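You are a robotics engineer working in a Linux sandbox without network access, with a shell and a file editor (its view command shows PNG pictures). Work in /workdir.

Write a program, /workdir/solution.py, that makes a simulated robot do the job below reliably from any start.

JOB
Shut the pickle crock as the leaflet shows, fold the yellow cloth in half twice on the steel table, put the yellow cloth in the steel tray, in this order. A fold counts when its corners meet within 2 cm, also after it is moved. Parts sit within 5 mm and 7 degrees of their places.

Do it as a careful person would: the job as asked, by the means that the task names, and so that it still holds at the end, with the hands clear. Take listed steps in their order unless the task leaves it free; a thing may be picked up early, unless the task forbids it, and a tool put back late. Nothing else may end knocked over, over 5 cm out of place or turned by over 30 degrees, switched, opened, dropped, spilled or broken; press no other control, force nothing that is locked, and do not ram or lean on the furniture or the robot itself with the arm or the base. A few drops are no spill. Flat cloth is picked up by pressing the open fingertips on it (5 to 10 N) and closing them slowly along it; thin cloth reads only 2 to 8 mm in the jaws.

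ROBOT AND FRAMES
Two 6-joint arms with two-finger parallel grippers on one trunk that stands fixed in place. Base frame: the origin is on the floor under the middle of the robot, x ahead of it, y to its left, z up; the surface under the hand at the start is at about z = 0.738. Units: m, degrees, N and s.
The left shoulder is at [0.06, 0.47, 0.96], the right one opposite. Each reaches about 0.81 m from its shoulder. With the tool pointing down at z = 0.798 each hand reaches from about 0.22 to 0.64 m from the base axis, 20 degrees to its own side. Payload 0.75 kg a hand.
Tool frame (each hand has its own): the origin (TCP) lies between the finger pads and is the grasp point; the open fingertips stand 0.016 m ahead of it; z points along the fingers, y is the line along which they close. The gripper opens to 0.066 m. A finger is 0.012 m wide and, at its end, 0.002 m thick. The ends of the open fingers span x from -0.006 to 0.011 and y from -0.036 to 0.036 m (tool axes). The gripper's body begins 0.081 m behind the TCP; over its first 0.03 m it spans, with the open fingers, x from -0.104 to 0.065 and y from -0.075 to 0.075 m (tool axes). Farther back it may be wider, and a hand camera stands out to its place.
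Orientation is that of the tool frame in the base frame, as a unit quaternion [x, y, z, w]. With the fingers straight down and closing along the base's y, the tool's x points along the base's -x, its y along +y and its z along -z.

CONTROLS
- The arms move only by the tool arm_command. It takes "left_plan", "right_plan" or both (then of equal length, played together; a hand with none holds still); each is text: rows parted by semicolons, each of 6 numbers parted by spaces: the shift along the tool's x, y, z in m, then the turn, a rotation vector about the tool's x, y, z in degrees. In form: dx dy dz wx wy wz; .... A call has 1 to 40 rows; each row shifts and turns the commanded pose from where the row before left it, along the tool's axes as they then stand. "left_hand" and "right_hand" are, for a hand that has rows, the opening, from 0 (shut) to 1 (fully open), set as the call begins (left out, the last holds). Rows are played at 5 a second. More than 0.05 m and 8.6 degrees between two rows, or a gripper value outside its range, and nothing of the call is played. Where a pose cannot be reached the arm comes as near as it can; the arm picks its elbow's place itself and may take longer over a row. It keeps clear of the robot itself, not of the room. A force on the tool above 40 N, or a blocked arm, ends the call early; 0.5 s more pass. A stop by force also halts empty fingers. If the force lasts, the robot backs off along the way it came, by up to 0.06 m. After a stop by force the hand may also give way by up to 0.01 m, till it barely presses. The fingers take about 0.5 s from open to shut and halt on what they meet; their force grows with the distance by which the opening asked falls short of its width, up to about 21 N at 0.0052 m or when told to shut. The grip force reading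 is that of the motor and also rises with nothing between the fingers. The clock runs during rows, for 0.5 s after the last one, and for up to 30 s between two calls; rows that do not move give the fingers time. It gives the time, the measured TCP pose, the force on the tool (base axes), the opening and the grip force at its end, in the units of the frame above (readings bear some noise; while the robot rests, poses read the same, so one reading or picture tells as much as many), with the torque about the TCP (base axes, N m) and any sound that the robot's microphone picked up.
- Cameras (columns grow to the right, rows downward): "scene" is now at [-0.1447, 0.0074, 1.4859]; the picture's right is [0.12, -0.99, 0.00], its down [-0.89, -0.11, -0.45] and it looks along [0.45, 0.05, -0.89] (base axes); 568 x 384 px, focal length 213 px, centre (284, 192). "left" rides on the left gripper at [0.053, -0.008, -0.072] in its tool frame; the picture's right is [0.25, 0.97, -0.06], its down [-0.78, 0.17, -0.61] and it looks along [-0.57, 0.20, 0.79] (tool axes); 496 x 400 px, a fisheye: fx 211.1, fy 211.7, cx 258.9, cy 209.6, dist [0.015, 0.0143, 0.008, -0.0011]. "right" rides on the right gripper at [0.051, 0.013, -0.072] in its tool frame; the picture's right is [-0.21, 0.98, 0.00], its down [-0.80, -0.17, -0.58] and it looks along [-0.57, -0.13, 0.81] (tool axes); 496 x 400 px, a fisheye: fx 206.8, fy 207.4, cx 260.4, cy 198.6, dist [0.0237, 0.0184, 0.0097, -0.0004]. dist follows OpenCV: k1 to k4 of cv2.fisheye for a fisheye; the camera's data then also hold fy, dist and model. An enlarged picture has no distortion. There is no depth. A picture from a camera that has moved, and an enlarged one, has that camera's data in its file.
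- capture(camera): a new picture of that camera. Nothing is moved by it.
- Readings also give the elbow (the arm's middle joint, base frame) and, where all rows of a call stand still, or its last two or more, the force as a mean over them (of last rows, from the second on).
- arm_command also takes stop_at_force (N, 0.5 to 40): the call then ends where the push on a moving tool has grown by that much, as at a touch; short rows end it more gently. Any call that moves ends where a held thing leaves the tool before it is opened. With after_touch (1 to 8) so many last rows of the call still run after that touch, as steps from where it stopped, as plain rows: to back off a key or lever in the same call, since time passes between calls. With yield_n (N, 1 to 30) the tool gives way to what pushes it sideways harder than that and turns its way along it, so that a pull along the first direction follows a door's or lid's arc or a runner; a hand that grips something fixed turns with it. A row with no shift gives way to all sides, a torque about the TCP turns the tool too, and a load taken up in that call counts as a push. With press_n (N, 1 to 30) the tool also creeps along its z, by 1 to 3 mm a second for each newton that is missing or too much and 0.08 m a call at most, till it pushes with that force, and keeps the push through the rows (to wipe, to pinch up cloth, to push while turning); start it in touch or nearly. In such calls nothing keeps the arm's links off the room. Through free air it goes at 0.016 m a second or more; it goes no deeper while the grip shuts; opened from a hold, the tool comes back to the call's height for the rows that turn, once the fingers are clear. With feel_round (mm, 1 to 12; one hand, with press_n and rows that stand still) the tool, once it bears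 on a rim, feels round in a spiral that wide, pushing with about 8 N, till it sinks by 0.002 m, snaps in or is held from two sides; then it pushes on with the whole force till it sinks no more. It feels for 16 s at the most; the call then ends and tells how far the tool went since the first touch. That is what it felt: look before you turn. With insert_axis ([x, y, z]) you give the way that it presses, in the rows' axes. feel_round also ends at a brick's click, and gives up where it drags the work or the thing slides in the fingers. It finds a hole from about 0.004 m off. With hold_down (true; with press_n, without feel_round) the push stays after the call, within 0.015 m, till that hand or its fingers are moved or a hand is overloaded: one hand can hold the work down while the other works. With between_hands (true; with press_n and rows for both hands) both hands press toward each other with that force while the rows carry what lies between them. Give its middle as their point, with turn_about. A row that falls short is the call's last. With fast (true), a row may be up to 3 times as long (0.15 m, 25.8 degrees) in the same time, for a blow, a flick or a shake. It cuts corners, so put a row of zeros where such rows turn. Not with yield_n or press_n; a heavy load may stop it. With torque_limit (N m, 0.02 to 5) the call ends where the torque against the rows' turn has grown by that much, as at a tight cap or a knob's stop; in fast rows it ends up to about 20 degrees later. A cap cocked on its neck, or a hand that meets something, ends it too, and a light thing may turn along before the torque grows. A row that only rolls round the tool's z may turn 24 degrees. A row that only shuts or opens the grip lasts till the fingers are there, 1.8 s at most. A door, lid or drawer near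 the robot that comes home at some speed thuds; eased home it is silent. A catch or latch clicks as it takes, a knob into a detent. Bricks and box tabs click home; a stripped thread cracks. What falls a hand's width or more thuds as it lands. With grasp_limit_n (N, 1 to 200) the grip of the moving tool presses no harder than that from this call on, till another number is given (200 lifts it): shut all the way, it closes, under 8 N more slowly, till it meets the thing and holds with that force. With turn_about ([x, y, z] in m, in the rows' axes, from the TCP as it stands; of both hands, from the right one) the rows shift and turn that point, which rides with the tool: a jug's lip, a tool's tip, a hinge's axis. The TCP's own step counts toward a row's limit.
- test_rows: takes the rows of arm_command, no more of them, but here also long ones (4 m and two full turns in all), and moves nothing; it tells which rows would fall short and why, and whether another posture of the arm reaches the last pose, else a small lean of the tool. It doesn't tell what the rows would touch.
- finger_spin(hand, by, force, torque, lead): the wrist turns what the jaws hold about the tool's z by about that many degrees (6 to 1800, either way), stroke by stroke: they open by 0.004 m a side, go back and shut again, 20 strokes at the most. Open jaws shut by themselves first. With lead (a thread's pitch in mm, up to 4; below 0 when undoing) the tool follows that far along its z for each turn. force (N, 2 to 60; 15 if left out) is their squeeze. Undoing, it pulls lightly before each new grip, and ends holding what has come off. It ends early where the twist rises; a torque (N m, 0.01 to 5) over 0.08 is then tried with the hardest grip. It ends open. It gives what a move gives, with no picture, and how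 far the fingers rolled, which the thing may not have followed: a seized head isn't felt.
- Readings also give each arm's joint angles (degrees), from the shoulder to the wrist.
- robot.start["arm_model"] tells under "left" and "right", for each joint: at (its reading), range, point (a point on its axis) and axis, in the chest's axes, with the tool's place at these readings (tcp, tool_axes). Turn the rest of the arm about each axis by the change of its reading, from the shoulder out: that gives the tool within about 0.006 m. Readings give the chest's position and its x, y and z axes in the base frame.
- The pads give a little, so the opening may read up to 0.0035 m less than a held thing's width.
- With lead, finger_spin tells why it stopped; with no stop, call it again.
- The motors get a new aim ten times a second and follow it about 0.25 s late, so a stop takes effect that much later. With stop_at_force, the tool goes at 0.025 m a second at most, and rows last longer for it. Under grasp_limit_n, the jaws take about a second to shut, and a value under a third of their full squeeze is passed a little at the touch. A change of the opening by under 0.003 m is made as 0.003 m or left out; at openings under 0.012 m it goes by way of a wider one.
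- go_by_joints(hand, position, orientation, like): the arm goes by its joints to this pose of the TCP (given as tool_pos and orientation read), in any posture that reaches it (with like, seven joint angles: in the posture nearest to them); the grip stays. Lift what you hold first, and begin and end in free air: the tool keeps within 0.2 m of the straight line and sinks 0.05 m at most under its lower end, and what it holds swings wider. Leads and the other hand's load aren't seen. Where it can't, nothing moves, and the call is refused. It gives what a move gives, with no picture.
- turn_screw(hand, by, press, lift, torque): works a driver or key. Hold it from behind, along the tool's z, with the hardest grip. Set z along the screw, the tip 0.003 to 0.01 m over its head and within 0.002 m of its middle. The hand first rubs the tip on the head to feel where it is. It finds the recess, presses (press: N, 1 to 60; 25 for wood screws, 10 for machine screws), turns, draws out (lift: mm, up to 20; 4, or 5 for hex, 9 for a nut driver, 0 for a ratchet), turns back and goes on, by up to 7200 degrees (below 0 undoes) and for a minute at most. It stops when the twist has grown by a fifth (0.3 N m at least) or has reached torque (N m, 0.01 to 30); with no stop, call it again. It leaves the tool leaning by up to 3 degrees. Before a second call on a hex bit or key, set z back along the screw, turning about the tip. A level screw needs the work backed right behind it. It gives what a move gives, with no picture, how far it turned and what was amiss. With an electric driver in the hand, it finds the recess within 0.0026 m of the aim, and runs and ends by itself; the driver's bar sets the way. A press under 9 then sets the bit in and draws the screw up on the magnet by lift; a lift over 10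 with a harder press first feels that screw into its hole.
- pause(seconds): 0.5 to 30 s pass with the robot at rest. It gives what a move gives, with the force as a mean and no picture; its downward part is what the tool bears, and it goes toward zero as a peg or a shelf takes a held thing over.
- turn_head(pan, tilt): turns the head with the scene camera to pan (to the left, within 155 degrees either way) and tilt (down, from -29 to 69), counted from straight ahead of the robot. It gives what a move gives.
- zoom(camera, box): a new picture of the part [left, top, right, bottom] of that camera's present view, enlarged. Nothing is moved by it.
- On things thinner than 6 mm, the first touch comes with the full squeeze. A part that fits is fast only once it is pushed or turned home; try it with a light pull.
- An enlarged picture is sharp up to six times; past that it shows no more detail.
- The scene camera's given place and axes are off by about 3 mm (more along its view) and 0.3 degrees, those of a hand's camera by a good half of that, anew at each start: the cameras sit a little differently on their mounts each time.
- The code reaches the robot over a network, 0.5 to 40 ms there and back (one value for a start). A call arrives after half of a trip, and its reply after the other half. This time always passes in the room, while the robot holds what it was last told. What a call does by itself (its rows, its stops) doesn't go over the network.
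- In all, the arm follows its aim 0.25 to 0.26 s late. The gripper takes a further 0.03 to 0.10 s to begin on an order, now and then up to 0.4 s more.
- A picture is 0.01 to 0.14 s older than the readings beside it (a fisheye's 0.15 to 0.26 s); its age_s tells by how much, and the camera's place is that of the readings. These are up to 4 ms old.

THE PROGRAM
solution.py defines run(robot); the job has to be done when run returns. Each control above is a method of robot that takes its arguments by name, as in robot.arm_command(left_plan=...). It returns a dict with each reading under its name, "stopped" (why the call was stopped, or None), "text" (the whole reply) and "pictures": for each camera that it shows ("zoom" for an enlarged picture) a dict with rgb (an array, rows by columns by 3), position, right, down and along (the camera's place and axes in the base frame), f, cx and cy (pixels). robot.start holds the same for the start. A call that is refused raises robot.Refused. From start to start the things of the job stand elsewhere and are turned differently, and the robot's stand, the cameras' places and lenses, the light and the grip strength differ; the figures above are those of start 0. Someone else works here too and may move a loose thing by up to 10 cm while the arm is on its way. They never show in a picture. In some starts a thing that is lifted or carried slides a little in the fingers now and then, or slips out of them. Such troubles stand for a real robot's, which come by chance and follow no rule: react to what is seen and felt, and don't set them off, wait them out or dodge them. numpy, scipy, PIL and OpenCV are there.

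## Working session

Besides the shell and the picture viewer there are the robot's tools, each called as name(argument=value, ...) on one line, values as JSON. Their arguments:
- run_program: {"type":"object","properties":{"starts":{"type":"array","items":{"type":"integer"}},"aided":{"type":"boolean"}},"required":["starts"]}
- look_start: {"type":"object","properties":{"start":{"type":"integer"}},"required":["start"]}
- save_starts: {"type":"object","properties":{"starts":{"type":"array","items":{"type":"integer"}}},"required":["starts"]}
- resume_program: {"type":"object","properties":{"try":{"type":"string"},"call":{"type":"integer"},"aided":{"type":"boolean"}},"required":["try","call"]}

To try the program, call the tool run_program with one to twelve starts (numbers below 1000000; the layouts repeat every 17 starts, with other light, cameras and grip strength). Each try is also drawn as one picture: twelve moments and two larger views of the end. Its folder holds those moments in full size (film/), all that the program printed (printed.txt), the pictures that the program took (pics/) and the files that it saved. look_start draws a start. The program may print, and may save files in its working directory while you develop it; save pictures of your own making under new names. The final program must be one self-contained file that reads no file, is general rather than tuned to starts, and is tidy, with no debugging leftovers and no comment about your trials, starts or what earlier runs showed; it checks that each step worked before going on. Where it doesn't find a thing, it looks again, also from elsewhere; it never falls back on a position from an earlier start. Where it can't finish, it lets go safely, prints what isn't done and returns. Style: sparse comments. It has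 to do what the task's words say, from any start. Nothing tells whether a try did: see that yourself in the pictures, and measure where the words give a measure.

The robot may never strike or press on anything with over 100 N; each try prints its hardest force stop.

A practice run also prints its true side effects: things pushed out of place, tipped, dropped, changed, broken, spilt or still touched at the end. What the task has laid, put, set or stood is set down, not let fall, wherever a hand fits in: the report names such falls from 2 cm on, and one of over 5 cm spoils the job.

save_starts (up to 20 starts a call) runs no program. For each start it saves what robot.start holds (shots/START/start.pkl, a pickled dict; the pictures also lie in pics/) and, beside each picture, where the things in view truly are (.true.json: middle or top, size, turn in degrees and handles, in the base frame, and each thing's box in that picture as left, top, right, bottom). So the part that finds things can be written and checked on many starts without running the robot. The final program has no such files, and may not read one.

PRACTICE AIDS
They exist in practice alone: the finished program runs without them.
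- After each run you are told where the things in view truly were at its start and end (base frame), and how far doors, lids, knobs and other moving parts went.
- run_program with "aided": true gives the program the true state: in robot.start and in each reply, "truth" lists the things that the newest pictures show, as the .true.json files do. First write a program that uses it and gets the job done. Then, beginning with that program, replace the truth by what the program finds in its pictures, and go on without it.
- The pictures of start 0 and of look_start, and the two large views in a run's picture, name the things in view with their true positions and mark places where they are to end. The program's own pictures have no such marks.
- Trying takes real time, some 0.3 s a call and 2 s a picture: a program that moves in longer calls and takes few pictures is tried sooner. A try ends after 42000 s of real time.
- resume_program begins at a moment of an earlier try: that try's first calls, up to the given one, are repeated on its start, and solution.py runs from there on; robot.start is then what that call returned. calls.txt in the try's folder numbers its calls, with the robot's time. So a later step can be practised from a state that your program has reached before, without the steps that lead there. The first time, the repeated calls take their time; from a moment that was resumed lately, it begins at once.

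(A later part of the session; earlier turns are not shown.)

View /workdir/v/sc0.png

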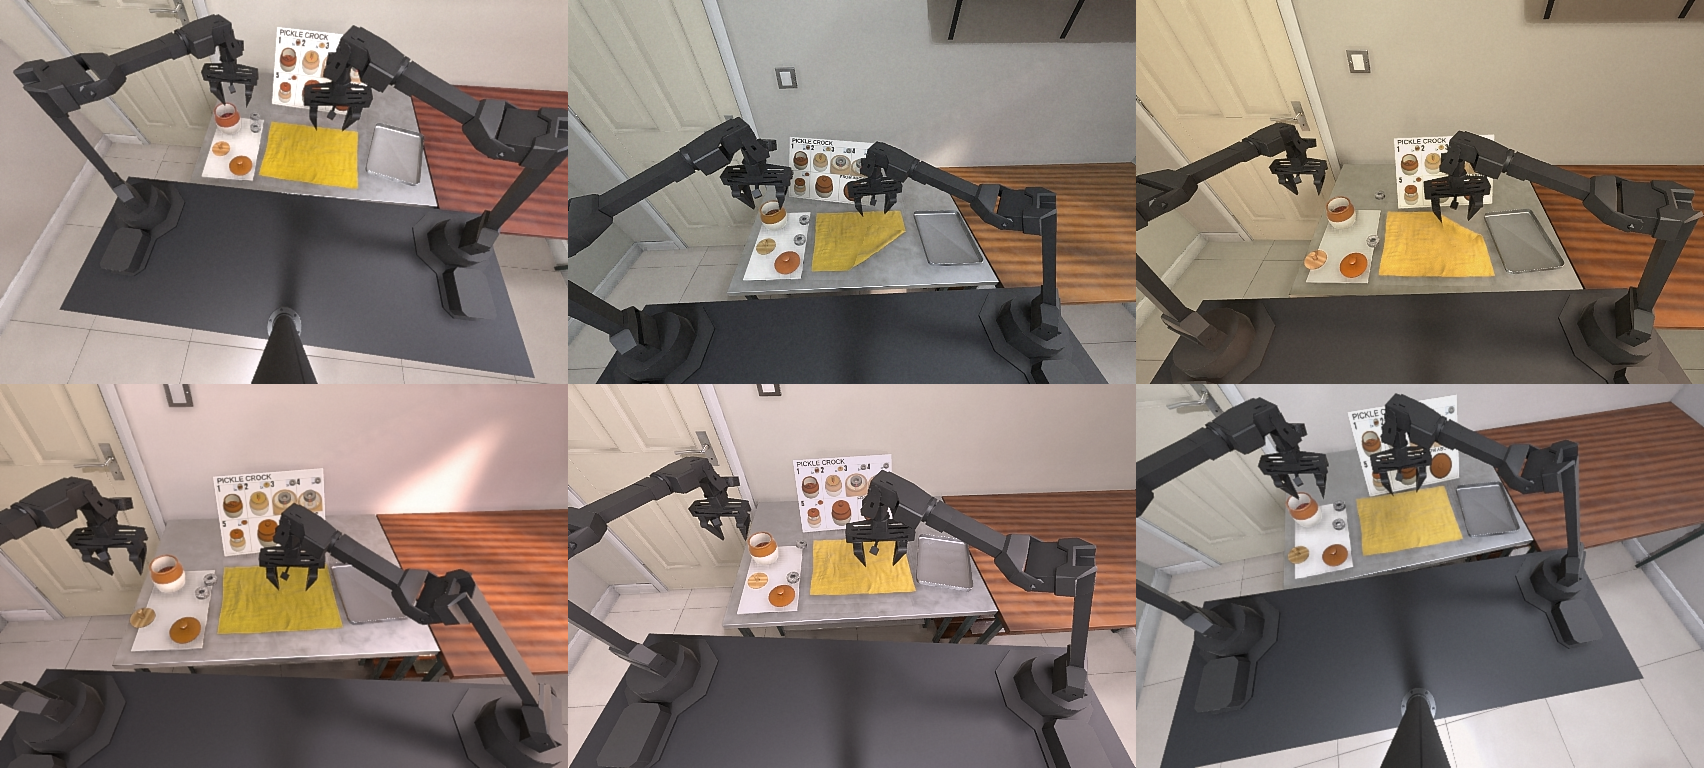

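View /workdir/v/sc6.png

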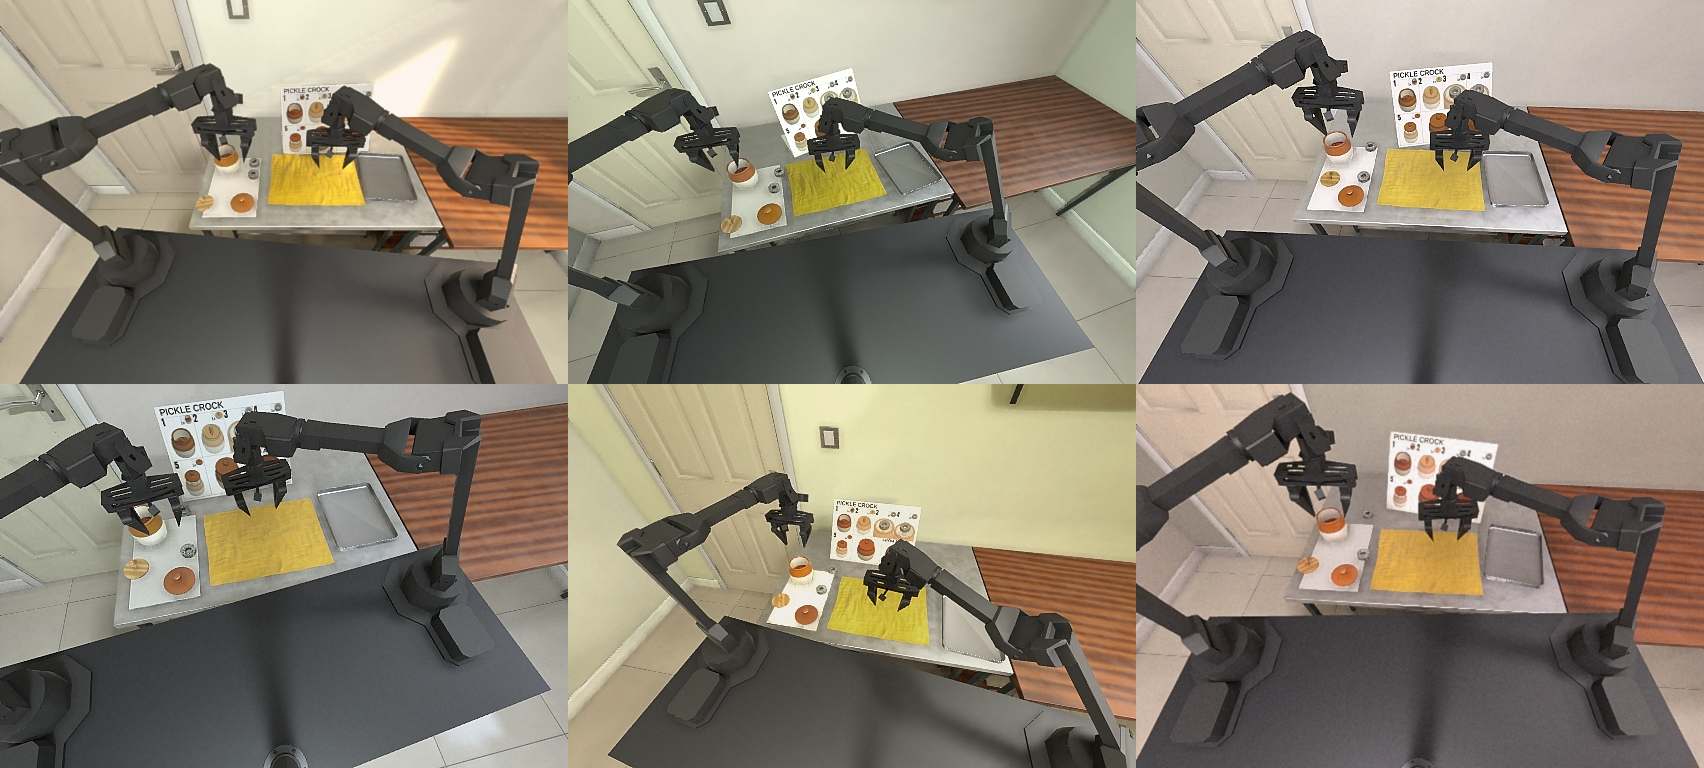

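View /workdir/v/sc12.png

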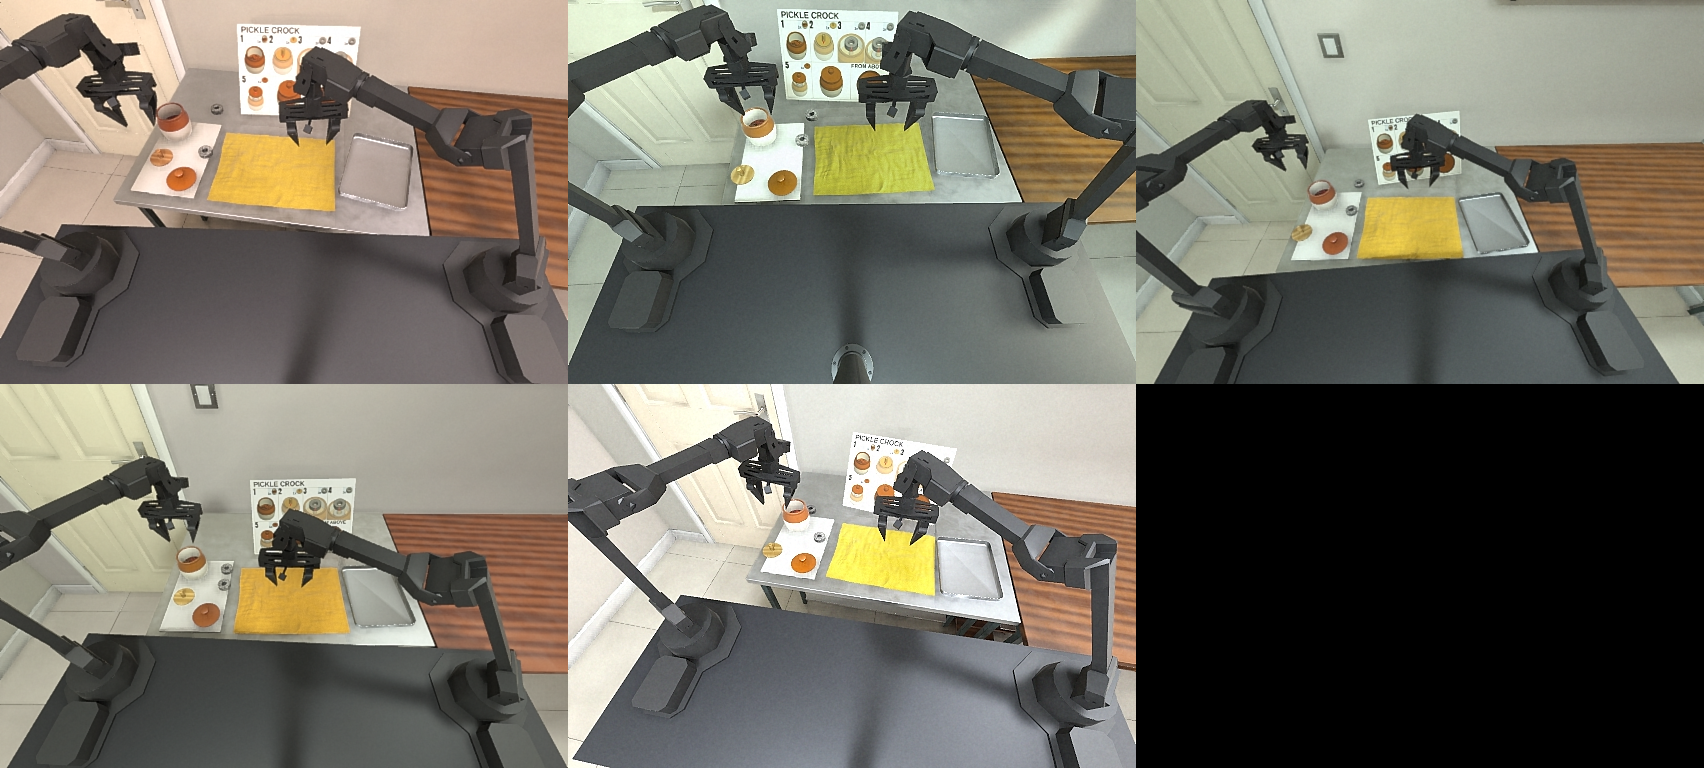

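```bash
cd /workdir; cat > solution.py <<'EOF'
import numpy as np, pickle
from scipy.spatial.transform import Rotation as R
def rows_to(p0,R0,p1,R1,step=0.04,ang=7):
    rv=(R0.inv()*R1).as_rotvec(degrees=True)
    n=int(max(1,np.ceil(np.linalg.norm(p1-p0)/step),np.ceil(np.linalg.norm(rv)/ang)))
    return n,rv
def plan(p0,R0,p1,R1,n):
    rv=(R0.inv()*R1).as_rotvec(degrees=True)/n
    out=[];Rc=R0
    for i in range(n):
        d=Rc.inv().apply((p1-p0)/n)
        out.append(' '.join(f'{v:.5f}' for v in [*d,*rv]))
        Rc=Rc*R.from_rotvec(rv,degrees=True)
    return ';'.join(out)
def run(robot):
    s=robot.start
    print([a for a in dir(robot) if not a.startswith('_')])
    D=R.from_quat([0,1,0,0])
    r=robot.arm_command(left_plan=plan(np.array(s['left_tool_pos']),R.from_quat(s['left_orientation']),np.array([0.33,0.62,1.08]),D,16),
       right_plan=plan(np.array(s['right_tool_pos']),R.from_quat(s['right_orientation']),np.array([0.33,-0.62,1.08]),D,16))
    print(r['text']); print(r.keys(), r['pictures'].keys())
    r=robot.turn_head(pan=0,tilt=50)
    print(r['text']); print(r.keys(), r['pictures'].keys())
    r=robot.capture(camera='scene')
    print(r['text']); print(r.keys(), r['pictures'].keys())
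    c=r['pictures']['scene']
    def proj(P):
        d=np.array(P)-c['position']
        return np.array([c['cx']+c['f']*d@c['right']/(d@c['along']),c['cy']+c['f']*d@c['down']/(d@c['along'])])
    T={}
    for t in r['truth'] if isinstance(r['truth'],list) else r['truth']['things']:
        print(t)
        T[t['name']]=t
    for n,w in [('pickle crock leaflet',70),('pickle crock',35),('wooden disc',35),('stone ring',35),('crock lid',35),('yellow cloth',80),('crock work board',70),('steel table',170)]:
        if n not in T: continue
        u=proj(T[n].get('centre',T[n].get('top')))
        z=robot.zoom(camera='scene',box=[int(u[0]-w),int(u[1]-w*.7),int(u[0]+w),int(u[1]+w*.7)])
        print(n,z['text'],{a:(b.shape if a=='rgb' else b) for a,b in z['pictures']['zoom'].items()})
    u=proj(T['pickle crock leaflet']['centre'])
    for dx,dy in [(-28,-15),(28,-15),(-28,20),(28,20)]:
        z=robot.zoom(camera='scene',box=[int(u[0]+dx-32),int(u[1]+dy-32),int(u[0]+dx+32),int(u[1]+dy+32)])
        print({a:(b.shape if a=='rgb' else b) for a,b in z['pictures']['zoom'].items()})
EOF
```

```text
(no output)
```

run_program(starts=[0], aided=true)

```text
start 0: the program crashed; ended at 5 s after 8 calls; force stops 0; side effects: none; picture: runs/002_start0/film.png
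truly, at the start (base frame, m): wooden disc middle [0.398, 0.345, 0.767], turned -89.0 degrees; stone ring middle [0.528, 0.217, 0.755], turned -78.0 degrees; stone ring middle [0.599, 0.233, 0.752], turned -84.0 degrees; crock lid middle [0.32, 0.242, 0.767], turned -89.0 degrees; yellow cloth middle [0.428, -0.04, 0.739], its own corners [[0.29, 0.163, 0.739], [0.27, -0.233, 0.743], [0.568, -0.244, 0.739], [0.584, 0.153, 0.739]], 100% lying open; steel table top [0.585, -0.041, 0.738], turned -89.0 degrees; cloth tray top [0.464, -0.397, 0.742], turned -103.0 degrees; crock work board middle [0.423, 0.291, 0.742], turned -89.0 degrees; pickle crock middle [0.525, 0.335, 0.796], turned -89.0 degrees
truly, at the end (base frame, m): wooden disc middle [0.398, 0.345, 0.767], turned -89.0 degrees; stone ring middle [0.528, 0.217, 0.755], turned -78.0 degrees; stone ring middle [0.599, 0.233, 0.752], turned -84.0 degrees; crock lid middle [0.32, 0.242, 0.767], turned -89.0 degrees; yellow cloth middle [0.428, -0.04, 0.739], its own corners [[0.29, 0.163, 0.739], [0.27, -0.233, 0.743], [0.568, -0.244, 0.739], [0.584, 0.153, 0.739]], 100% lying open; steel table top [0.585, -0.041, 0.738], turned -89.0 degrees; cloth tray top [0.464, -0.397, 0.742], turned -103.0 degrees; steel tray middle [0.464, -0.397, 0.749], turned -103.0 degrees
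, 0.739]], 'lies_open': 1.0}
{'name': 'steel table', 'top': [0.585, -0.041, 0.738], 'size': [0.962, 0.712], 'yaw': -89.0}
{'name': 'cloth tray', 'top': [0.464, -0.397, 0.742], 'size': [0.204, 0.269], 'yaw': -103.0}
{'name': 'steel tray', 'centre': [0.464, -0.397, 0.749], 'size': [0.21, 0.275, 0.022], 'yaw': -103.0, 'tilt': 0, 'foot_top_z': [0.738, 0.76]}
wooden disc 7.83 times; it has an f, cx and cy of its own {'position': array([-1.3000e-01, -1.0000e-04,  1.5022e+00]), 'right': array([-7.e-04, -1.e+00,  0.e+00]), 'down': array([-7.660e-01,  5.000e-04, -6.428e-01]), 'along': array([ 6.428e-01, -4.000e-04, -7.660e-01]), 'f': 1665.7, 'cx': 926.6, 'cy': 70.5, 'age_s': 0.019, 'rgb': (384, 568, 3)}
stone ring 7.83 times; it has an f, cx and cy of its own {'position': array([-1.3000e-01, -1.0000e-04,  1.5022e+00]), 'right': array([-7.e-04, -1.e+00,  0.e+00]), 'down': array([-7.660e-01,  5.000e-04, -6.428e-01]), 'along': array([ 6.428e-01, -4.000e-04, -7.660e-01]), 'f': 1665.7, 'cx': 660.2, 'cy': 321.3, 'age_s': 0.029, 'rgb': (384, 568, 3)}
crock lid 7.83 times; it has an f, cx and cy of its own {'position': array([-1.3000e-01, -1.0000e-04,  1.5022e+00]), 'right': array([-7.e-04, -1.e+00,  0.e+00]), 'down': array([-7.660e-01,  5.000e-04, -6.428e-01]), 'along': array([ 6.428e-01, -5.000e-04, -7.660e-01]), 'f': 1665.7, 'cx': 762.0, 'cy': -54.9, 'age_s': 0.015, 'rgb': (384, 568, 3)}
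yellow cloth 3.43 times; it has an f, cx and cy of its own {'position': array([-1.3000e-01, -1.0000e-04,  1.5022e+00]), 'right': array([-7.e-04, -1.e+00,  0.e+00]), 'down': array([-7.660e-01,  5.000e-04, -6.429e-01]), 'along': array([ 6.429e-01, -5.000e-04, -7.660e-01]), 'f': 728.7, 'cx': 256.6, 'cy': 144.0, 'age_s': 0.035, 'rgb': (384, 568, 3)}
steel table 1.61 times; it has an f, cx and cy of its own {'position': array([-1.3000e-01, -1.0000e-04,  1.5022e+00]), 'right': array([-7.e-04, -1.e+00,  0.e+00]), 'down': array([-7.660e-01,  5.000e-04, -6.429e-01]), 'along': array([ 6.429e-01, -5.000e-04, -7.660e-01]), 'f': 342.9, 'cx': 271.1, 'cy': 211.4, 'age_s': 0.035, 'rgb': (384, 568, 3)}
Traceback (most recent call last):
  File "solution.py", line 39, in run
    u=proj(T['pickle crock leaflet']['centre'])
           ~^^^^^^^^^^^^^^^^^^^^^^^^
KeyError: 'pickle crock leaflet'
```

```bash
cd /workdir; ls -R runs/002_start0; cat runs/002_start0/printed.txt | cut -c1-400; cat runs/002_start0/calls.txt | cut -c1-300
```

```text
runs/002_start0:
calls.txt
film
film.png
pics
printed.txt
solution.py

runs/002_start0/film:
00_0s.png
01_0s.png
02_0s.png
03_5s.png
04_5s.png
05_5s.png
06_5s.png
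07_5s.png
08_5s.png
09_5s.png
10_5s.png
11_5s.png

runs/002_start0/pics:
000_left.json
000_left.png
000_right.json
000_right.png
000_scene.json
000_scene.png
003_scene.json
003_scene.png
004_zoom.json
004_zoom.png
005_zoom.json
005_zoom.png
006_zoom.json
006_zoom.png
007_zoom.json
007_zoom.png
008_zoom.json
008_zoom.png
['Refused', 'start']
clock: 3.7
left_tool_pos: [0.3276, 0.6183, 1.0757]
left_orientation: [0.0, 1.0, -0.008, 0.0]
left_wrist_force: [-3.5, -2.0, -2.3]
left_ft_torque: [0.07, -0.05, 0.05]
left_gripper_width: 0.0659
left_grip_force: 0.1
left_joint angles: [-29.5, -9.8, 0.0, 98.0, 0.8, 92.3, -29.6]
left_elbow: [0.067, 0.474, 1.266]
right_tool_pos: [0.3283, -0.6176, 1.0725]
right_orientation: [0.003, 1.0, 0.014, -0.003]
right_wrist_force: [-2.6, 2.4, -1.8]
right_ft_torque: [-0.04, -0.02, -0.04]
right_gripper_width: 0.0659
right_grip_force: 0.1
right_joint angles: [-29.7, -9.3, 0.0, 98.1, 1.2, 92.3, -29.4]
right_elbow: [0.0689, -0.475, 1.266]
left joints allow a turn about the tool's z of: [140.0, -200.0]
right joints allow a turn about the tool's z of: [200.0, -140.0]
chest position: [-0.0, -0.0001, 0.9599]
chest axes: [[1.0, 0.0, 0.0], [0.0, 1.0, 0.0], [0.0, 0.0, 1.0]]
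head pan, tilt: [6.9, 63.3]
dict_keys(['stopped', 'text', 'clock', 'left_tool_pos', 'left_orientation', 'left_wrist_force', 'left_ft_torque', 'left_gripper_width', 'left_grip_force', 'left_joint angles', 'left_elbow', 'right_tool_pos', 'right_orientation', 'right_wrist_force', 'right_ft_torque', 'right_gripper_width', 'right_grip_force', 'right_joint angles', 'right_elbow', "left joints allow a turn about the tool's z of", "
clock: 4.9
left_tool_pos: [0.3286, 0.618, 1.0756]
left_orientation: [0.001, 1.0, -0.011, -0.001]
left_wrist_force: [-3.4, -2.3, -1.9]
left_ft_torque: [0.06, -0.05, 0.03]
left_gripper_width: 0.0659
left_grip_force: 0.1
left_joint angles: [-29.5, -9.5, 0.0, 97.7, 1.0, 92.6, -29.6]
left_elbow: [0.0678, 0.4739, 1.2659]
right_tool_pos: [0.3287, -0.6177, 1.0725]
right_orientation: [0.0, 1.0, 0.015, -0.003]
right_wrist_force: [-1.7, 1.1, -0.9]
right_ft_torque: [-0.06, 0.01, -0.08]
right_gripper_width: 0.0659
right_grip_force: 0.0
right_joint angles: [-29.7, -9.3, 0.0, 98.0, 1.3, 92.3, -29.6]
right_elbow: [0.0689, -0.475, 1.266]
chest position: [-0.0, -0.0001, 0.9599]
chest axes: [[1.0, 0.0, 0.0], [0.0, 1.0, 0.0], [0.0, 0.0, 1.0]]
head pan, tilt: [0.0, 50.0]
dict_keys(['stopped', 'text', 'clock', 'left_tool_pos', 'left_orientation', 'left_wrist_force', 'left_ft_torque', 'left_gripper_width', 'left_grip_force', 'left_joint angles', 'left_elbow', 'right_tool_pos', 'right_orientation', 'right_wrist_force', 'right_ft_torque', 'right_gripper_width', 'right_grip_force', 'right_joint angles', 'right_elbow', 'chest position', 'chest axes', 'head pan, tilt', '
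taken
dict_keys(['stopped', 'text', 'taken', 'truth', 'pictures']) dict_keys(['scene'])
{'name': 'wooden disc', 'centre': [0.398, 0.345, 0.767], 'size': [0.077, 0.077, 0.041], 'yaw': -89.0, 'tilt': 0, 'foot_top_z': [0.746, 0.787]}
{'name': 'stone ring', 'centre': [0.528, 0.217, 0.755], 'size': [0.048, 0.048, 0.017], 'yaw': -78.0, 'tilt': 0, 'foot_top_z': [0.746, 0.763]}
{'name': 'stone ring', 'centre': [0.599, 0.233, 0.752], 'size': [0.048, 0.048, 0.017], 'yaw': -84.0, 'tilt': 15, 'foot_top_z': [0.738, 0.767]}
{'name': 'crock lid', 'centre': [0.32, 0.242, 0.767], 'size': [0.096, 0.096, 0.041], 'yaw': -89.0, 'tilt': 0, 'foot_top_z': [0.746, 0.787]}
{'name': 'yellow cloth', 'centre': [0.428, -0.04, 0.739], 'corners': [[0.27, -0.233, 0.743], [0.568, -0.244, 0.739], [0.584, 0.153, 0.739], [0.29, 0.163, 0.739]], 'top_z': 0.746, 'own_corners': [[0.29, 0.163, 0.739], [0.27, -0.233, 0.743], [0.568, -0.244, 0.739], [0.584, 0.153, 0.739]], 'lies_open': 1.0}
{'name': 'steel table', 'top': [0.585, -0.041, 0.738], 'size': [0.962, 0.712], 'yaw': -89.0}
{'name': 'cloth tray', 'top': [0.464, -0.397, 0.742], 'size': [0.204, 0.269], 'yaw': -103.0}
{'name': 'steel tray', 'centre': [0.464, -0.397, 0.749], 'size': [0.21, 0.275, 0.022], 'yaw': -103.0, 'tilt': 0, 'foot_top_z': [0.738, 0.76]}
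wooden disc 7.83 times; it has an f, cx and cy of its own {'position': array([-1.3000e-01, -1.0000e-04,  1.5022e+00]), 'right': array([-7.e-04, -1.e+00,  0.e+00]), 'down': array([-7.660e-01,  5.000e-04, -6.428e-01]), 'along': array([ 6.428e-01, -4.000e-04, -7.660e-01]), 'f': 1665.7, 'cx': 926.6, 'cy': 70.5, 'age_s': 0.019, 'rgb': (384, 568, 3)}
stone ring 7.83 times; it has an f, cx and cy of its own {'position': array([-1.3000e-01, -1.0000e-04,  1.5022e+00]), 'right': array([-7.e-04, -1.e+00,  0.e+00]), 'down': array([-7.660e-01,  5.000e-04, -6.428e-01]), 'along': array([ 6.428e-01, -4.000e-04, -7.660e-01]), 'f': 1665.7, 'cx': 660.2, 'cy': 321.3, 'age_s': 0.029, 'rgb': (384, 568, 3)}
crock lid 7.83 times; it has an f, cx and cy of its own {'position': array([-1.3000e-01, -1.0000e-04,  1.5022e+00]), 'right': array([-7.e-04, -1.e+00,  0.e+00]), 'down': array([-7.660e-01,  5.000e-04, -6.428e-01]), 'along': array([ 6.428e-01, -5.000e-04, -7.660e-01]), 'f': 1665.7, 'cx': 762.0, 'cy': -54.9, 'age_s': 0.015, 'rgb': (384, 568, 3)}
yellow cloth 3.43 times; it has an f, cx and cy of its own {'position': array([-1.3000e-01, -1.0000e-04,  1.5022e+00]), 'right': array([-7.e-04, -1.e+00,  0.e+00]), 'down': array([-7.660e-01,  5.000e-04, -6.429e-01]), 'along': array([ 6.429e-01, -5.000e-04, -7.660e-01]), 'f': 728.7, 'cx': 256.6, 'cy': 144.0, 'age_s': 0.035, 'rgb': (384, 568, 3)}
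steel table 1.61 times; it has an f, cx and cy of its own {'position': array([-1.3000e-01, -1.0000e-04,  1.5022e+00]), 'right': array([-7.e-04, -1.e+00,  0.e+00]), 'down': array([-7.660e-01,  5.000e-04, -6.429e-01]), 'along': array([ 6.429e-01, -5.000e-04, -7.660e-01]), 'f': 342.9, 'cx': 271.1, 'cy': 211.4, 'age_s': 0.035, 'rgb': (384, 568, 3)}
Traceback (most recent call last):
  File "solution.py", line 39, in run
    u=proj(T['pickle crock leaflet']['centre'])
           ~^^^^^^^^^^^^^^^^^^^^^^^^
KeyError: 'pickle crock leaflet'
1 3.7 s arm_command
2 4.9 s turn_head
3 4.9 s capture
4 4.9 s zoom
5 4.9 s zoom
6 4.9 s zoom
7 5.0 s zoom
8 5.0 s zoom
```

View /workdir/runs/002_start0/film.png

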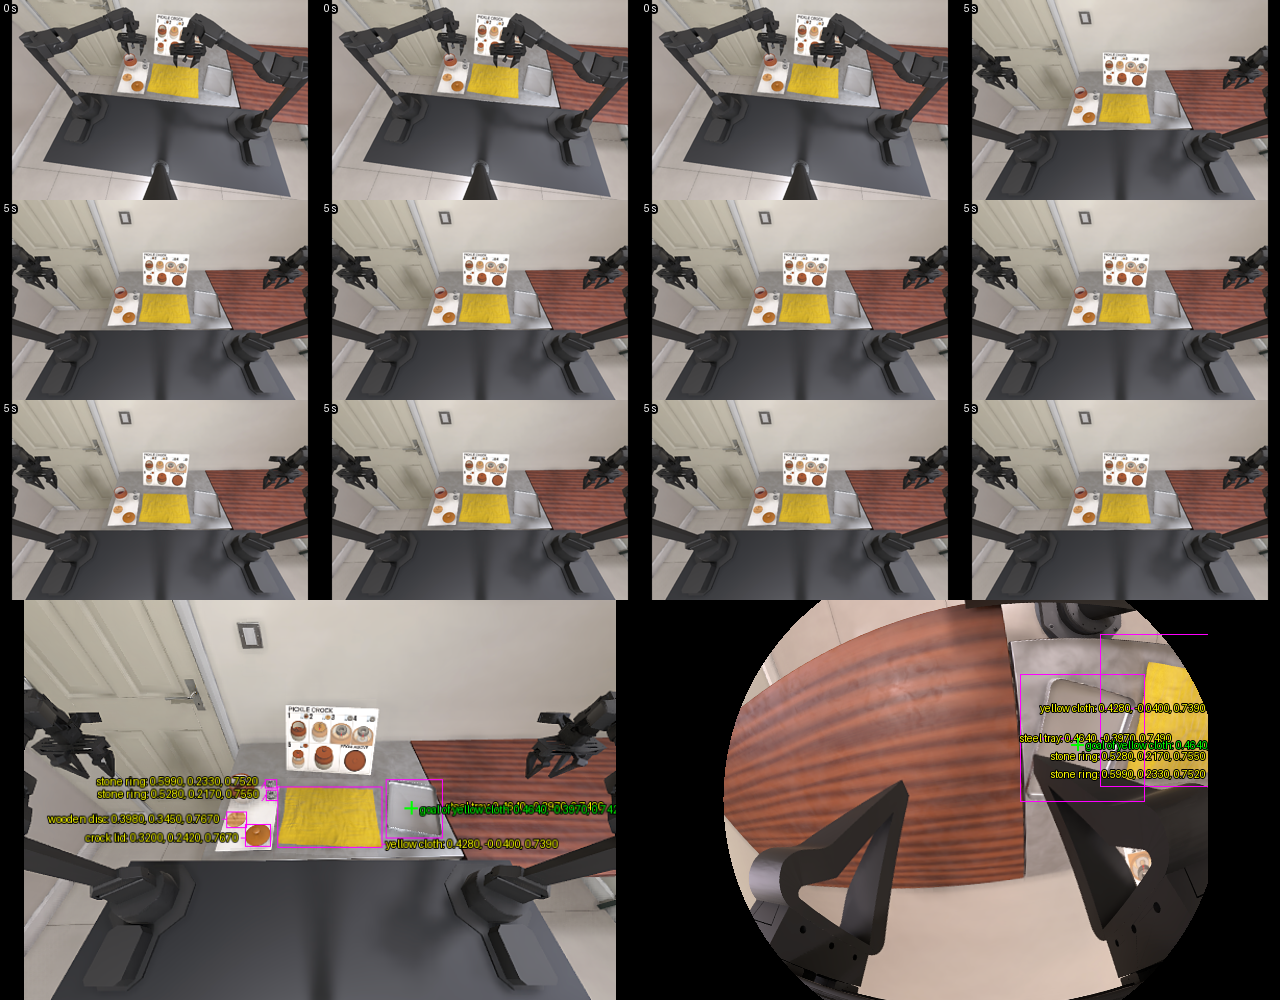

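```bash
cd /workdir; python3 - <<'EOF'
s=open('solution.py').read()
i=s.index("    T={}")
s=s[:i]+'''
    for P,w in [([0.525,0.335,0.8],28),([0.398,0.345,0.767],20),([0.56,0.22,0.755],16),([0.32,0.242,0.767],22)]:
        u=proj(P)
        z=robot.zoom(camera='scene',box=[int(u[0]-w),int(u[1]-w*.7),int(u[0]+w),int(u[1]+w*.7)])
        print(z['text'],z.get('truth'))
    for b in [[245,95,350,172],[248,98,300,140],[290,98,342,140],[248,132,300,170],[290,132,342,170]]:
        z=robot.zoom(camera='scene',box=b)
        print(z['text'],z.get('truth'))
'''
open('solution.py','w').write(s)
EOF
grep -o "dict_keys(\['stopped', 'text', 'clock'.*" runs/002_start0/printed.txt
```

```text
dict_keys(['stopped', 'text', 'clock', 'left_tool_pos', 'left_orientation', 'left_wrist_force', 'left_ft_torque', 'left_gripper_width', 'left_grip_force', 'left_joint angles', 'left_elbow', 'right_tool_pos', 'right_orientation', 'right_wrist_force', 'right_ft_torque', 'right_gripper_width', 'right_grip_force', 'right_joint angles', 'right_elbow', "left joints allow a turn about the tool's z of", "right joints allow a turn about the tool's z of", 'chest position', 'chest axes', 'head pan, tilt', 'truth', 'pictures']) dict_keys([])
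dict_keys(['stopped', 'text', 'clock', 'left_tool_pos', 'left_orientation', 'left_wrist_force', 'left_ft_torque', 'left_gripper_width', 'left_grip_force', 'left_joint angles', 'left_elbow', 'right_tool_pos', 'right_orientation', 'right_wrist_force', 'right_ft_torque', 'right_gripper_width', 'right_grip_force', 'right_joint angles', 'right_elbow', 'chest position', 'chest axes', 'head pan, tilt', 'truth', 'pictures']) dict_keys([])
```

run_program(starts=[0], aided=true)

```text
start 0: the program ran to its end; ended at 5 s after 12 calls; force stops 0; side effects: none; picture: runs/003_start0/film.png
truly, at the start (base frame, m): wooden disc middle [0.398, 0.345, 0.767], turned -89.0 degrees; stone ring middle [0.528, 0.217, 0.755], turned -78.0 degrees; stone ring middle [0.599, 0.233, 0.752], turned -84.0 degrees; crock lid middle [0.32, 0.242, 0.767], turned -89.0 degrees; yellow cloth middle [0.428, -0.04, 0.739], its own corners [[0.29, 0.163, 0.739], [0.27, -0.233, 0.743], [0.568, -0.244, 0.739], [0.584, 0.153, 0.739]], 100% lying open; steel table top [0.585, -0.041, 0.738], turned -89.0 degrees; cloth tray top [0.464, -0.397, 0.742], turned -103.0 degrees; crock work board middle [0.423, 0.291, 0.742], turned -89.0 degrees; pickle crock middle [0.525, 0.335, 0.796], turned -89.0 degrees
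truly, at the end (base frame, m): wooden disc middle [0.398, 0.345, 0.767], turned -89.0 degrees; stone ring middle [0.528, 0.217, 0.755], turned -78.0 degrees; stone ring middle [0.599, 0.233, 0.752], turned -84.0 degrees; crock lid middle [0.32, 0.242, 0.767], turned -89.0 degrees; yellow cloth middle [0.428, -0.04, 0.739], its own corners [[0.29, 0.163, 0.739], [0.27, -0.233, 0.743], [0.568, -0.244, 0.739], [0.584, 0.153, 0.739]], 100% lying open; steel table top [0.585, -0.041, 0.738], turned -89.0 degrees; cloth tray top [0.464, -0.397, 0.742], turned -103.0 degrees; steel tray middle [0.464, -0.397, 0.749], turned -103.0 degrees
has an f, cx and cy of its own [{'name': 'wooden disc', 'centre': [0.398, 0.345, 0.767], 'size': [0.077, 0.077, 0.041], 'yaw': -89.0, 'tilt': 0, 'foot_top_z': [0.746, 0.787]}, {'name': 'stone ring', 'centre': [0.528, 0.217, 0.755], 'size': [0.048, 0.048, 0.017], 'yaw': -78.0, 'tilt': 0, 'foot_top_z': [0.746, 0.763]}, {'name': 'stone ring', 'centre': [0.599, 0.233, 0.752], 'size': [0.048, 0.048, 0.017], 'yaw': -84.0, 'tilt': 15, 'foot_top_z': [0.738, 0.767]}, {'name': 'crock lid', 'centre': [0.32, 0.242, 0.767], 'size': [0.096, 0.096, 0.041], 'yaw': -89.0, 'tilt': 0, 'foot_top_z': [0.746, 0.787]}, {'name': 'yellow cloth', 'centre': [0.428, -0.04, 0.739], 'corners': [[0.27, -0.233, 0.743], [0.568, -0.244, 0.739], [0.584, 0.153, 0.739], [0.29, 0.163, 0.739]], 'top_z': 0.746, 'own_corners': [[0.29, 0.163, 0.739], [0.27, -0.233, 0.743], [0.568, -0.244, 0.739], [0.584, 0.153, 0.739]], 'lies_open': 1.0}, {'name': 'steel table', 'top': [0.585, -0.041, 0.738], 'size': [0.962, 0.712], 'yaw': -89.0}, {'name': 'cloth tray', 'top': [0.464, -0.397, 0.742], 'size': [0.204, 0.269], 'yaw': -103.0}, {'name': 'steel tray', 'centre': [0.464, -0.397, 0.749], 'size':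 [0.21, 0.275, 0.022], 'yaw': -103.0, 'tilt': 0, 'foot_top_z': [0.738, 0.76]}]
10.10 times; it has an f, cx and cy of its own [{'name': 'wooden disc', 'centre': [0.398, 0.345, 0.767], 'size': [0.077, 0.077, 0.041], 'yaw': -89.0, 'tilt': 0, 'foot_top_z': [0.746, 0.787]}, {'name': 'stone ring', 'centre': [0.528, 0.217, 0.755], 'size': [0.048, 0.048, 0.017], 'yaw': -78.0, 'tilt': 0, 'foot_top_z': [0.746, 0.763]}, {'name': 'stone ring', 'centre': [0.599, 0.233, 0.752], 'size': [0.048, 0.048, 0.017], 'yaw': -84.0, 'tilt': 15, 'foot_top_z': [0.738, 0.767]}, {'name': 'crock lid', 'centre': [0.32, 0.242, 0.767], 'size': [0.096, 0.096, 0.041], 'yaw': -89.0, 'tilt': 0, 'foot_top_z': [0.746, 0.787]}, {'name': 'yellow cloth', 'centre': [0.428, -0.04, 0.739], 'corners': [[0.27, -0.233, 0.743], [0.568, -0.244, 0.739], [0.584, 0.153, 0.739], [0.29, 0.163, 0.739]], 'top_z': 0.746, 'own_corners': [[0.29, 0.163, 0.739], [0.27, -0.233, 0.743], [0.568, -0.244, 0.739], [0.584, 0.153, 0.739]], 'lies_open': 1.0}, {'name': 'steel table', 'top': [0.585, -0.041, 0.738], 'size': [0.962, 0.712], 'yaw': -89.0}, {'name': 'cloth tray', 'top': [0.464, -0.397, 0.742], 'size': [0.204, 0.269], 'yaw': -103.0}, {'name': 'steel tray', 'centre': [0.464, -0.397, 0.749], 'size': [0.21, 0.275, 0.022], 'yaw': -103.0, 'tilt': 0, 'foot_top_z': [0.738, 0.76]}]
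```

```bash
cd /workdir; cat > dev/mont.py <<'EOF'
import sys
from PIL import Image, ImageDraw
def mont(files,out,cols=3,scale=1.0):
    ims=[Image.open(f).convert('RGB') if isinstance(f,str) else Image.fromarray(f) for f in files]
    ims=[i.resize((int(i.width*scale),int(i.height*scale)),Image.LANCZOS) for i in ims]
    w=max(i.width for i in ims);h=max(i.height for i in ims)
    W=Image.new('RGB',(w*cols,h*((len(ims)+cols-1)//cols)))
    for k,(i,f) in enumerate(zip(ims,files)):
        if isinstance(f,str):
            d=ImageDraw.Draw(i); t='/'.join(p for p in f.split('/')[-3:] if p not in('pics','runs')); d.rectangle([0,0,6*len(t),11],fill=(0,0,0)); d.text((1,0),t,fill=(0,255,255))
        W.paste(i,((k%cols)*w,(k//cols)*h))
    W.save(out)
if __name__=='__main__':
    mont(sys.argv[4:],sys.argv[1],int(sys.argv[2]),float(sys.argv[3]))
EOF
python3 dev/mont.py v/a.png 3 1 runs/003_start0/pics/*zoom.png
```

```text
(no output)
```

View /workdir/v/a.png

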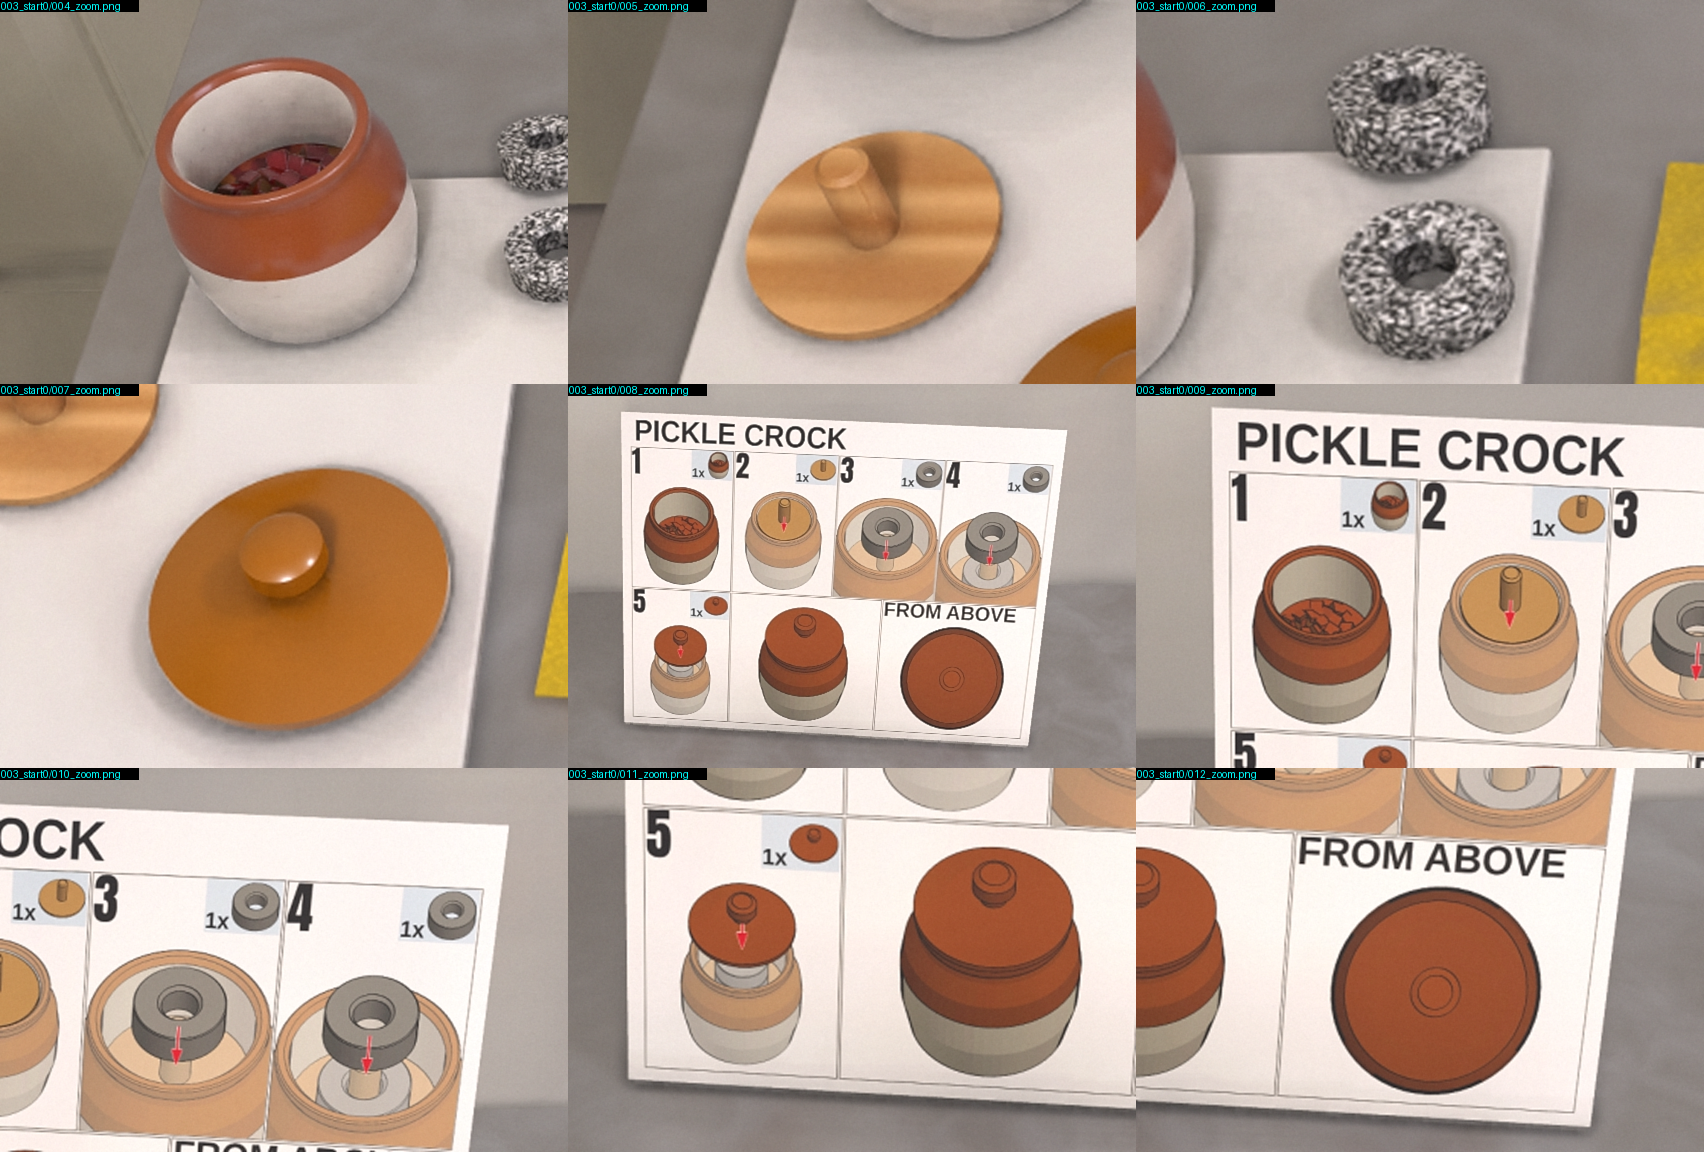

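save_starts(starts=[17,18,19,20,21,22,23,24,25,26,27,28,29,30,31,32,33,34,35,36])

```text
shots/17: start.pkl, pics/000_scene.true.json, pics/000_right.true.json, pics/000_left.true.json
shots/18: start.pkl, pics/000_scene.true.json, pics/000_right.true.json, pics/000_left.true.json
shots/19: start.pkl, pics/000_scene.true.json, pics/000_right.true.json, pics/000_left.true.json
shots/20: start.pkl, pics/000_scene.true.json, pics/000_right.true.json, pics/000_left.true.json
shots/21: start.pkl, pics/000_scene.true.json, pics/000_right.true.json, pics/000_left.true.json
shots/22: start.pkl, pics/000_scene.true.json, pics/000_right.true.json, pics/000_left.true.json
shots/23: start.pkl, pics/000_scene.true.json, pics/000_right.true.json, pics/000_left.true.json
shots/24: start.pkl, pics/000_scene.true.json, pics/000_right.true.json, pics/000_left.true.json
shots/25: start.pkl, pics/000_scene.true.json, pics/000_right.true.json, pics/000_left.true.json
shots/26: start.pkl, pics/000_scene.true.json, pics/000_right.true.json, pics/000_left.true.json
shots/27: start.pkl, pics/000_scene.true.json, pics/000_right.true.json, pics/000_left.true.json
shots/28: start.pkl, pics/000_scene.true.json, pics/000_right.true.json, pics/000_left.true.json
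shots/29: start.pkl, pics/000_scene.true.json, pics/000_right.true.json, pics/000_left.true.json
shots/30: start.pkl, pics/000_scene.true.json, pics/000_right.true.json, pics/000_left.true.json
shots/31: start.pkl, pics/000_scene.true.json, pics/000_right.true.json, pics/000_left.true.json
shots/32: start.pkl, pics/000_scene.true.json, pics/000_right.true.json, pics/000_left.true.json
shots/33: start.pkl, pics/000_scene.true.json, pics/000_right.true.json, pics/000_left.true.json
shots/34: start.pkl, pics/000_scene.true.json, pics/000_right.true.json, pics/000_left.true.json
shots/35: start.pkl, pics/000_scene.true.json, pics/000_right.true.json, pics/000_left.true.json
shots/36: start.pkl, pics/000_scene.true.json, pics/000_right.true.json, pics/000_left.true.json
```

save_starts(starts=[37,38,39,40,41,42,43,44,45,46,47,48,49,50,51,52,53,54,55,56])

```text
shots/37: start.pkl, pics/000_scene.true.json, pics/000_right.true.json, pics/000_left.true.json
shots/38: start.pkl, pics/000_scene.true.json, pics/000_right.true.json, pics/000_left.true.json
shots/39: start.pkl, pics/000_scene.true.json, pics/000_right.true.json, pics/000_left.true.json
shots/40: start.pkl, pics/000_scene.true.json, pics/000_right.true.json, pics/000_left.true.json
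shots/41: start.pkl, pics/000_scene.true.json, pics/000_right.true.json, pics/000_left.true.json
shots/42: start.pkl, pics/000_scene.true.json, pics/000_right.true.json, pics/000_left.true.json
shots/43: start.pkl, pics/000_scene.true.json, pics/000_right.true.json, pics/000_left.true.json
shots/44: start.pkl, pics/000_scene.true.json, pics/000_right.true.json, pics/000_left.true.json
shots/45: start.pkl, pics/000_scene.true.json, pics/000_right.true.json, pics/000_left.true.json
shots/46: start.pkl, pics/000_scene.true.json, pics/000_right.true.json, pics/000_left.true.json
shots/47: start.pkl, pics/000_scene.true.json, pics/000_right.true.json, pics/000_left.true.json
shots/48: start.pkl, pics/000_scene.true.json, pics/000_right.true.json, pics/000_left.true.json
shots/49: start.pkl, pics/000_scene.true.json, pics/000_right.true.json, pics/000_left.true.json
shots/50: start.pkl, pics/000_scene.true.json, pics/000_right.true.json, pics/000_left.true.json
shots/51: start.pkl, pics/000_scene.true.json, pics/000_right.true.json, pics/000_left.true.json
shots/52: start.pkl, pics/000_scene.true.json, pics/000_right.true.json, pics/000_left.true.json
shots/53: start.pkl, pics/000_scene.true.json, pics/000_right.true.json, pics/000_left.true.json
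shots/54: start.pkl, pics/000_scene.true.json, pics/000_right.true.json, pics/000_left.true.json
shots/55: start.pkl, pics/000_scene.true.json, pics/000_right.true.json, pics/000_left.true.json
shots/56: start.pkl, pics/000_scene.true.json, pics/000_right.true.json, pics/000_left.true.json
```

save_starts(starts=[57,58,59,60,61,62,63,64,65,66,67,68,69,70,71,72,73,74,75,76])

```text
shots/57: start.pkl, pics/000_scene.true.json, pics/000_right.true.json, pics/000_left.true.json
shots/58: start.pkl, pics/000_scene.true.json, pics/000_right.true.json, pics/000_left.true.json
shots/59: start.pkl, pics/000_scene.true.json, pics/000_right.true.json, pics/000_left.true.json
shots/60: start.pkl, pics/000_scene.true.json, pics/000_right.true.json, pics/000_left.true.json
shots/61: start.pkl, pics/000_scene.true.json, pics/000_right.true.json, pics/000_left.true.json
shots/62: start.pkl, pics/000_scene.true.json, pics/000_right.true.json, pics/000_left.true.json
shots/63: start.pkl, pics/000_scene.true.json, pics/000_right.true.json, pics/000_left.true.json
shots/64: start.pkl, pics/000_scene.true.json, pics/000_right.true.json, pics/000_left.true.json
shots/65: start.pkl, pics/000_scene.true.json, pics/000_right.true.json, pics/000_left.true.json
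shots/66: start.pkl, pics/000_scene.true.json, pics/000_right.true.json, pics/000_left.true.json
shots/67: start.pkl, pics/000_scene.true.json, pics/000_right.true.json, pics/000_left.true.json
shots/68: start.pkl, pics/000_scene.true.json, pics/000_right.true.json, pics/000_left.true.json
shots/69: start.pkl, pics/000_scene.true.json, pics/000_right.true.json, pics/000_left.true.json
shots/70: start.pkl, pics/000_scene.true.json, pics/000_right.true.json, pics/000_left.true.json
shots/71: start.pkl, pics/000_scene.true.json, pics/000_right.true.json, pics/000_left.true.json
shots/72: start.pkl, pics/000_scene.true.json, pics/000_right.true.json, pics/000_left.true.json
shots/73: start.pkl, pics/000_scene.true.json, pics/000_right.true.json, pics/000_left.true.json
shots/74: start.pkl, pics/000_scene.true.json, pics/000_right.true.json, pics/000_left.true.json
shots/75: start.pkl, pics/000_scene.true.json, pics/000_right.true.json, pics/000_left.true.json
shots/76: start.pkl, pics/000_scene.true.json, pics/000_right.true.json, pics/000_left.true.json
```

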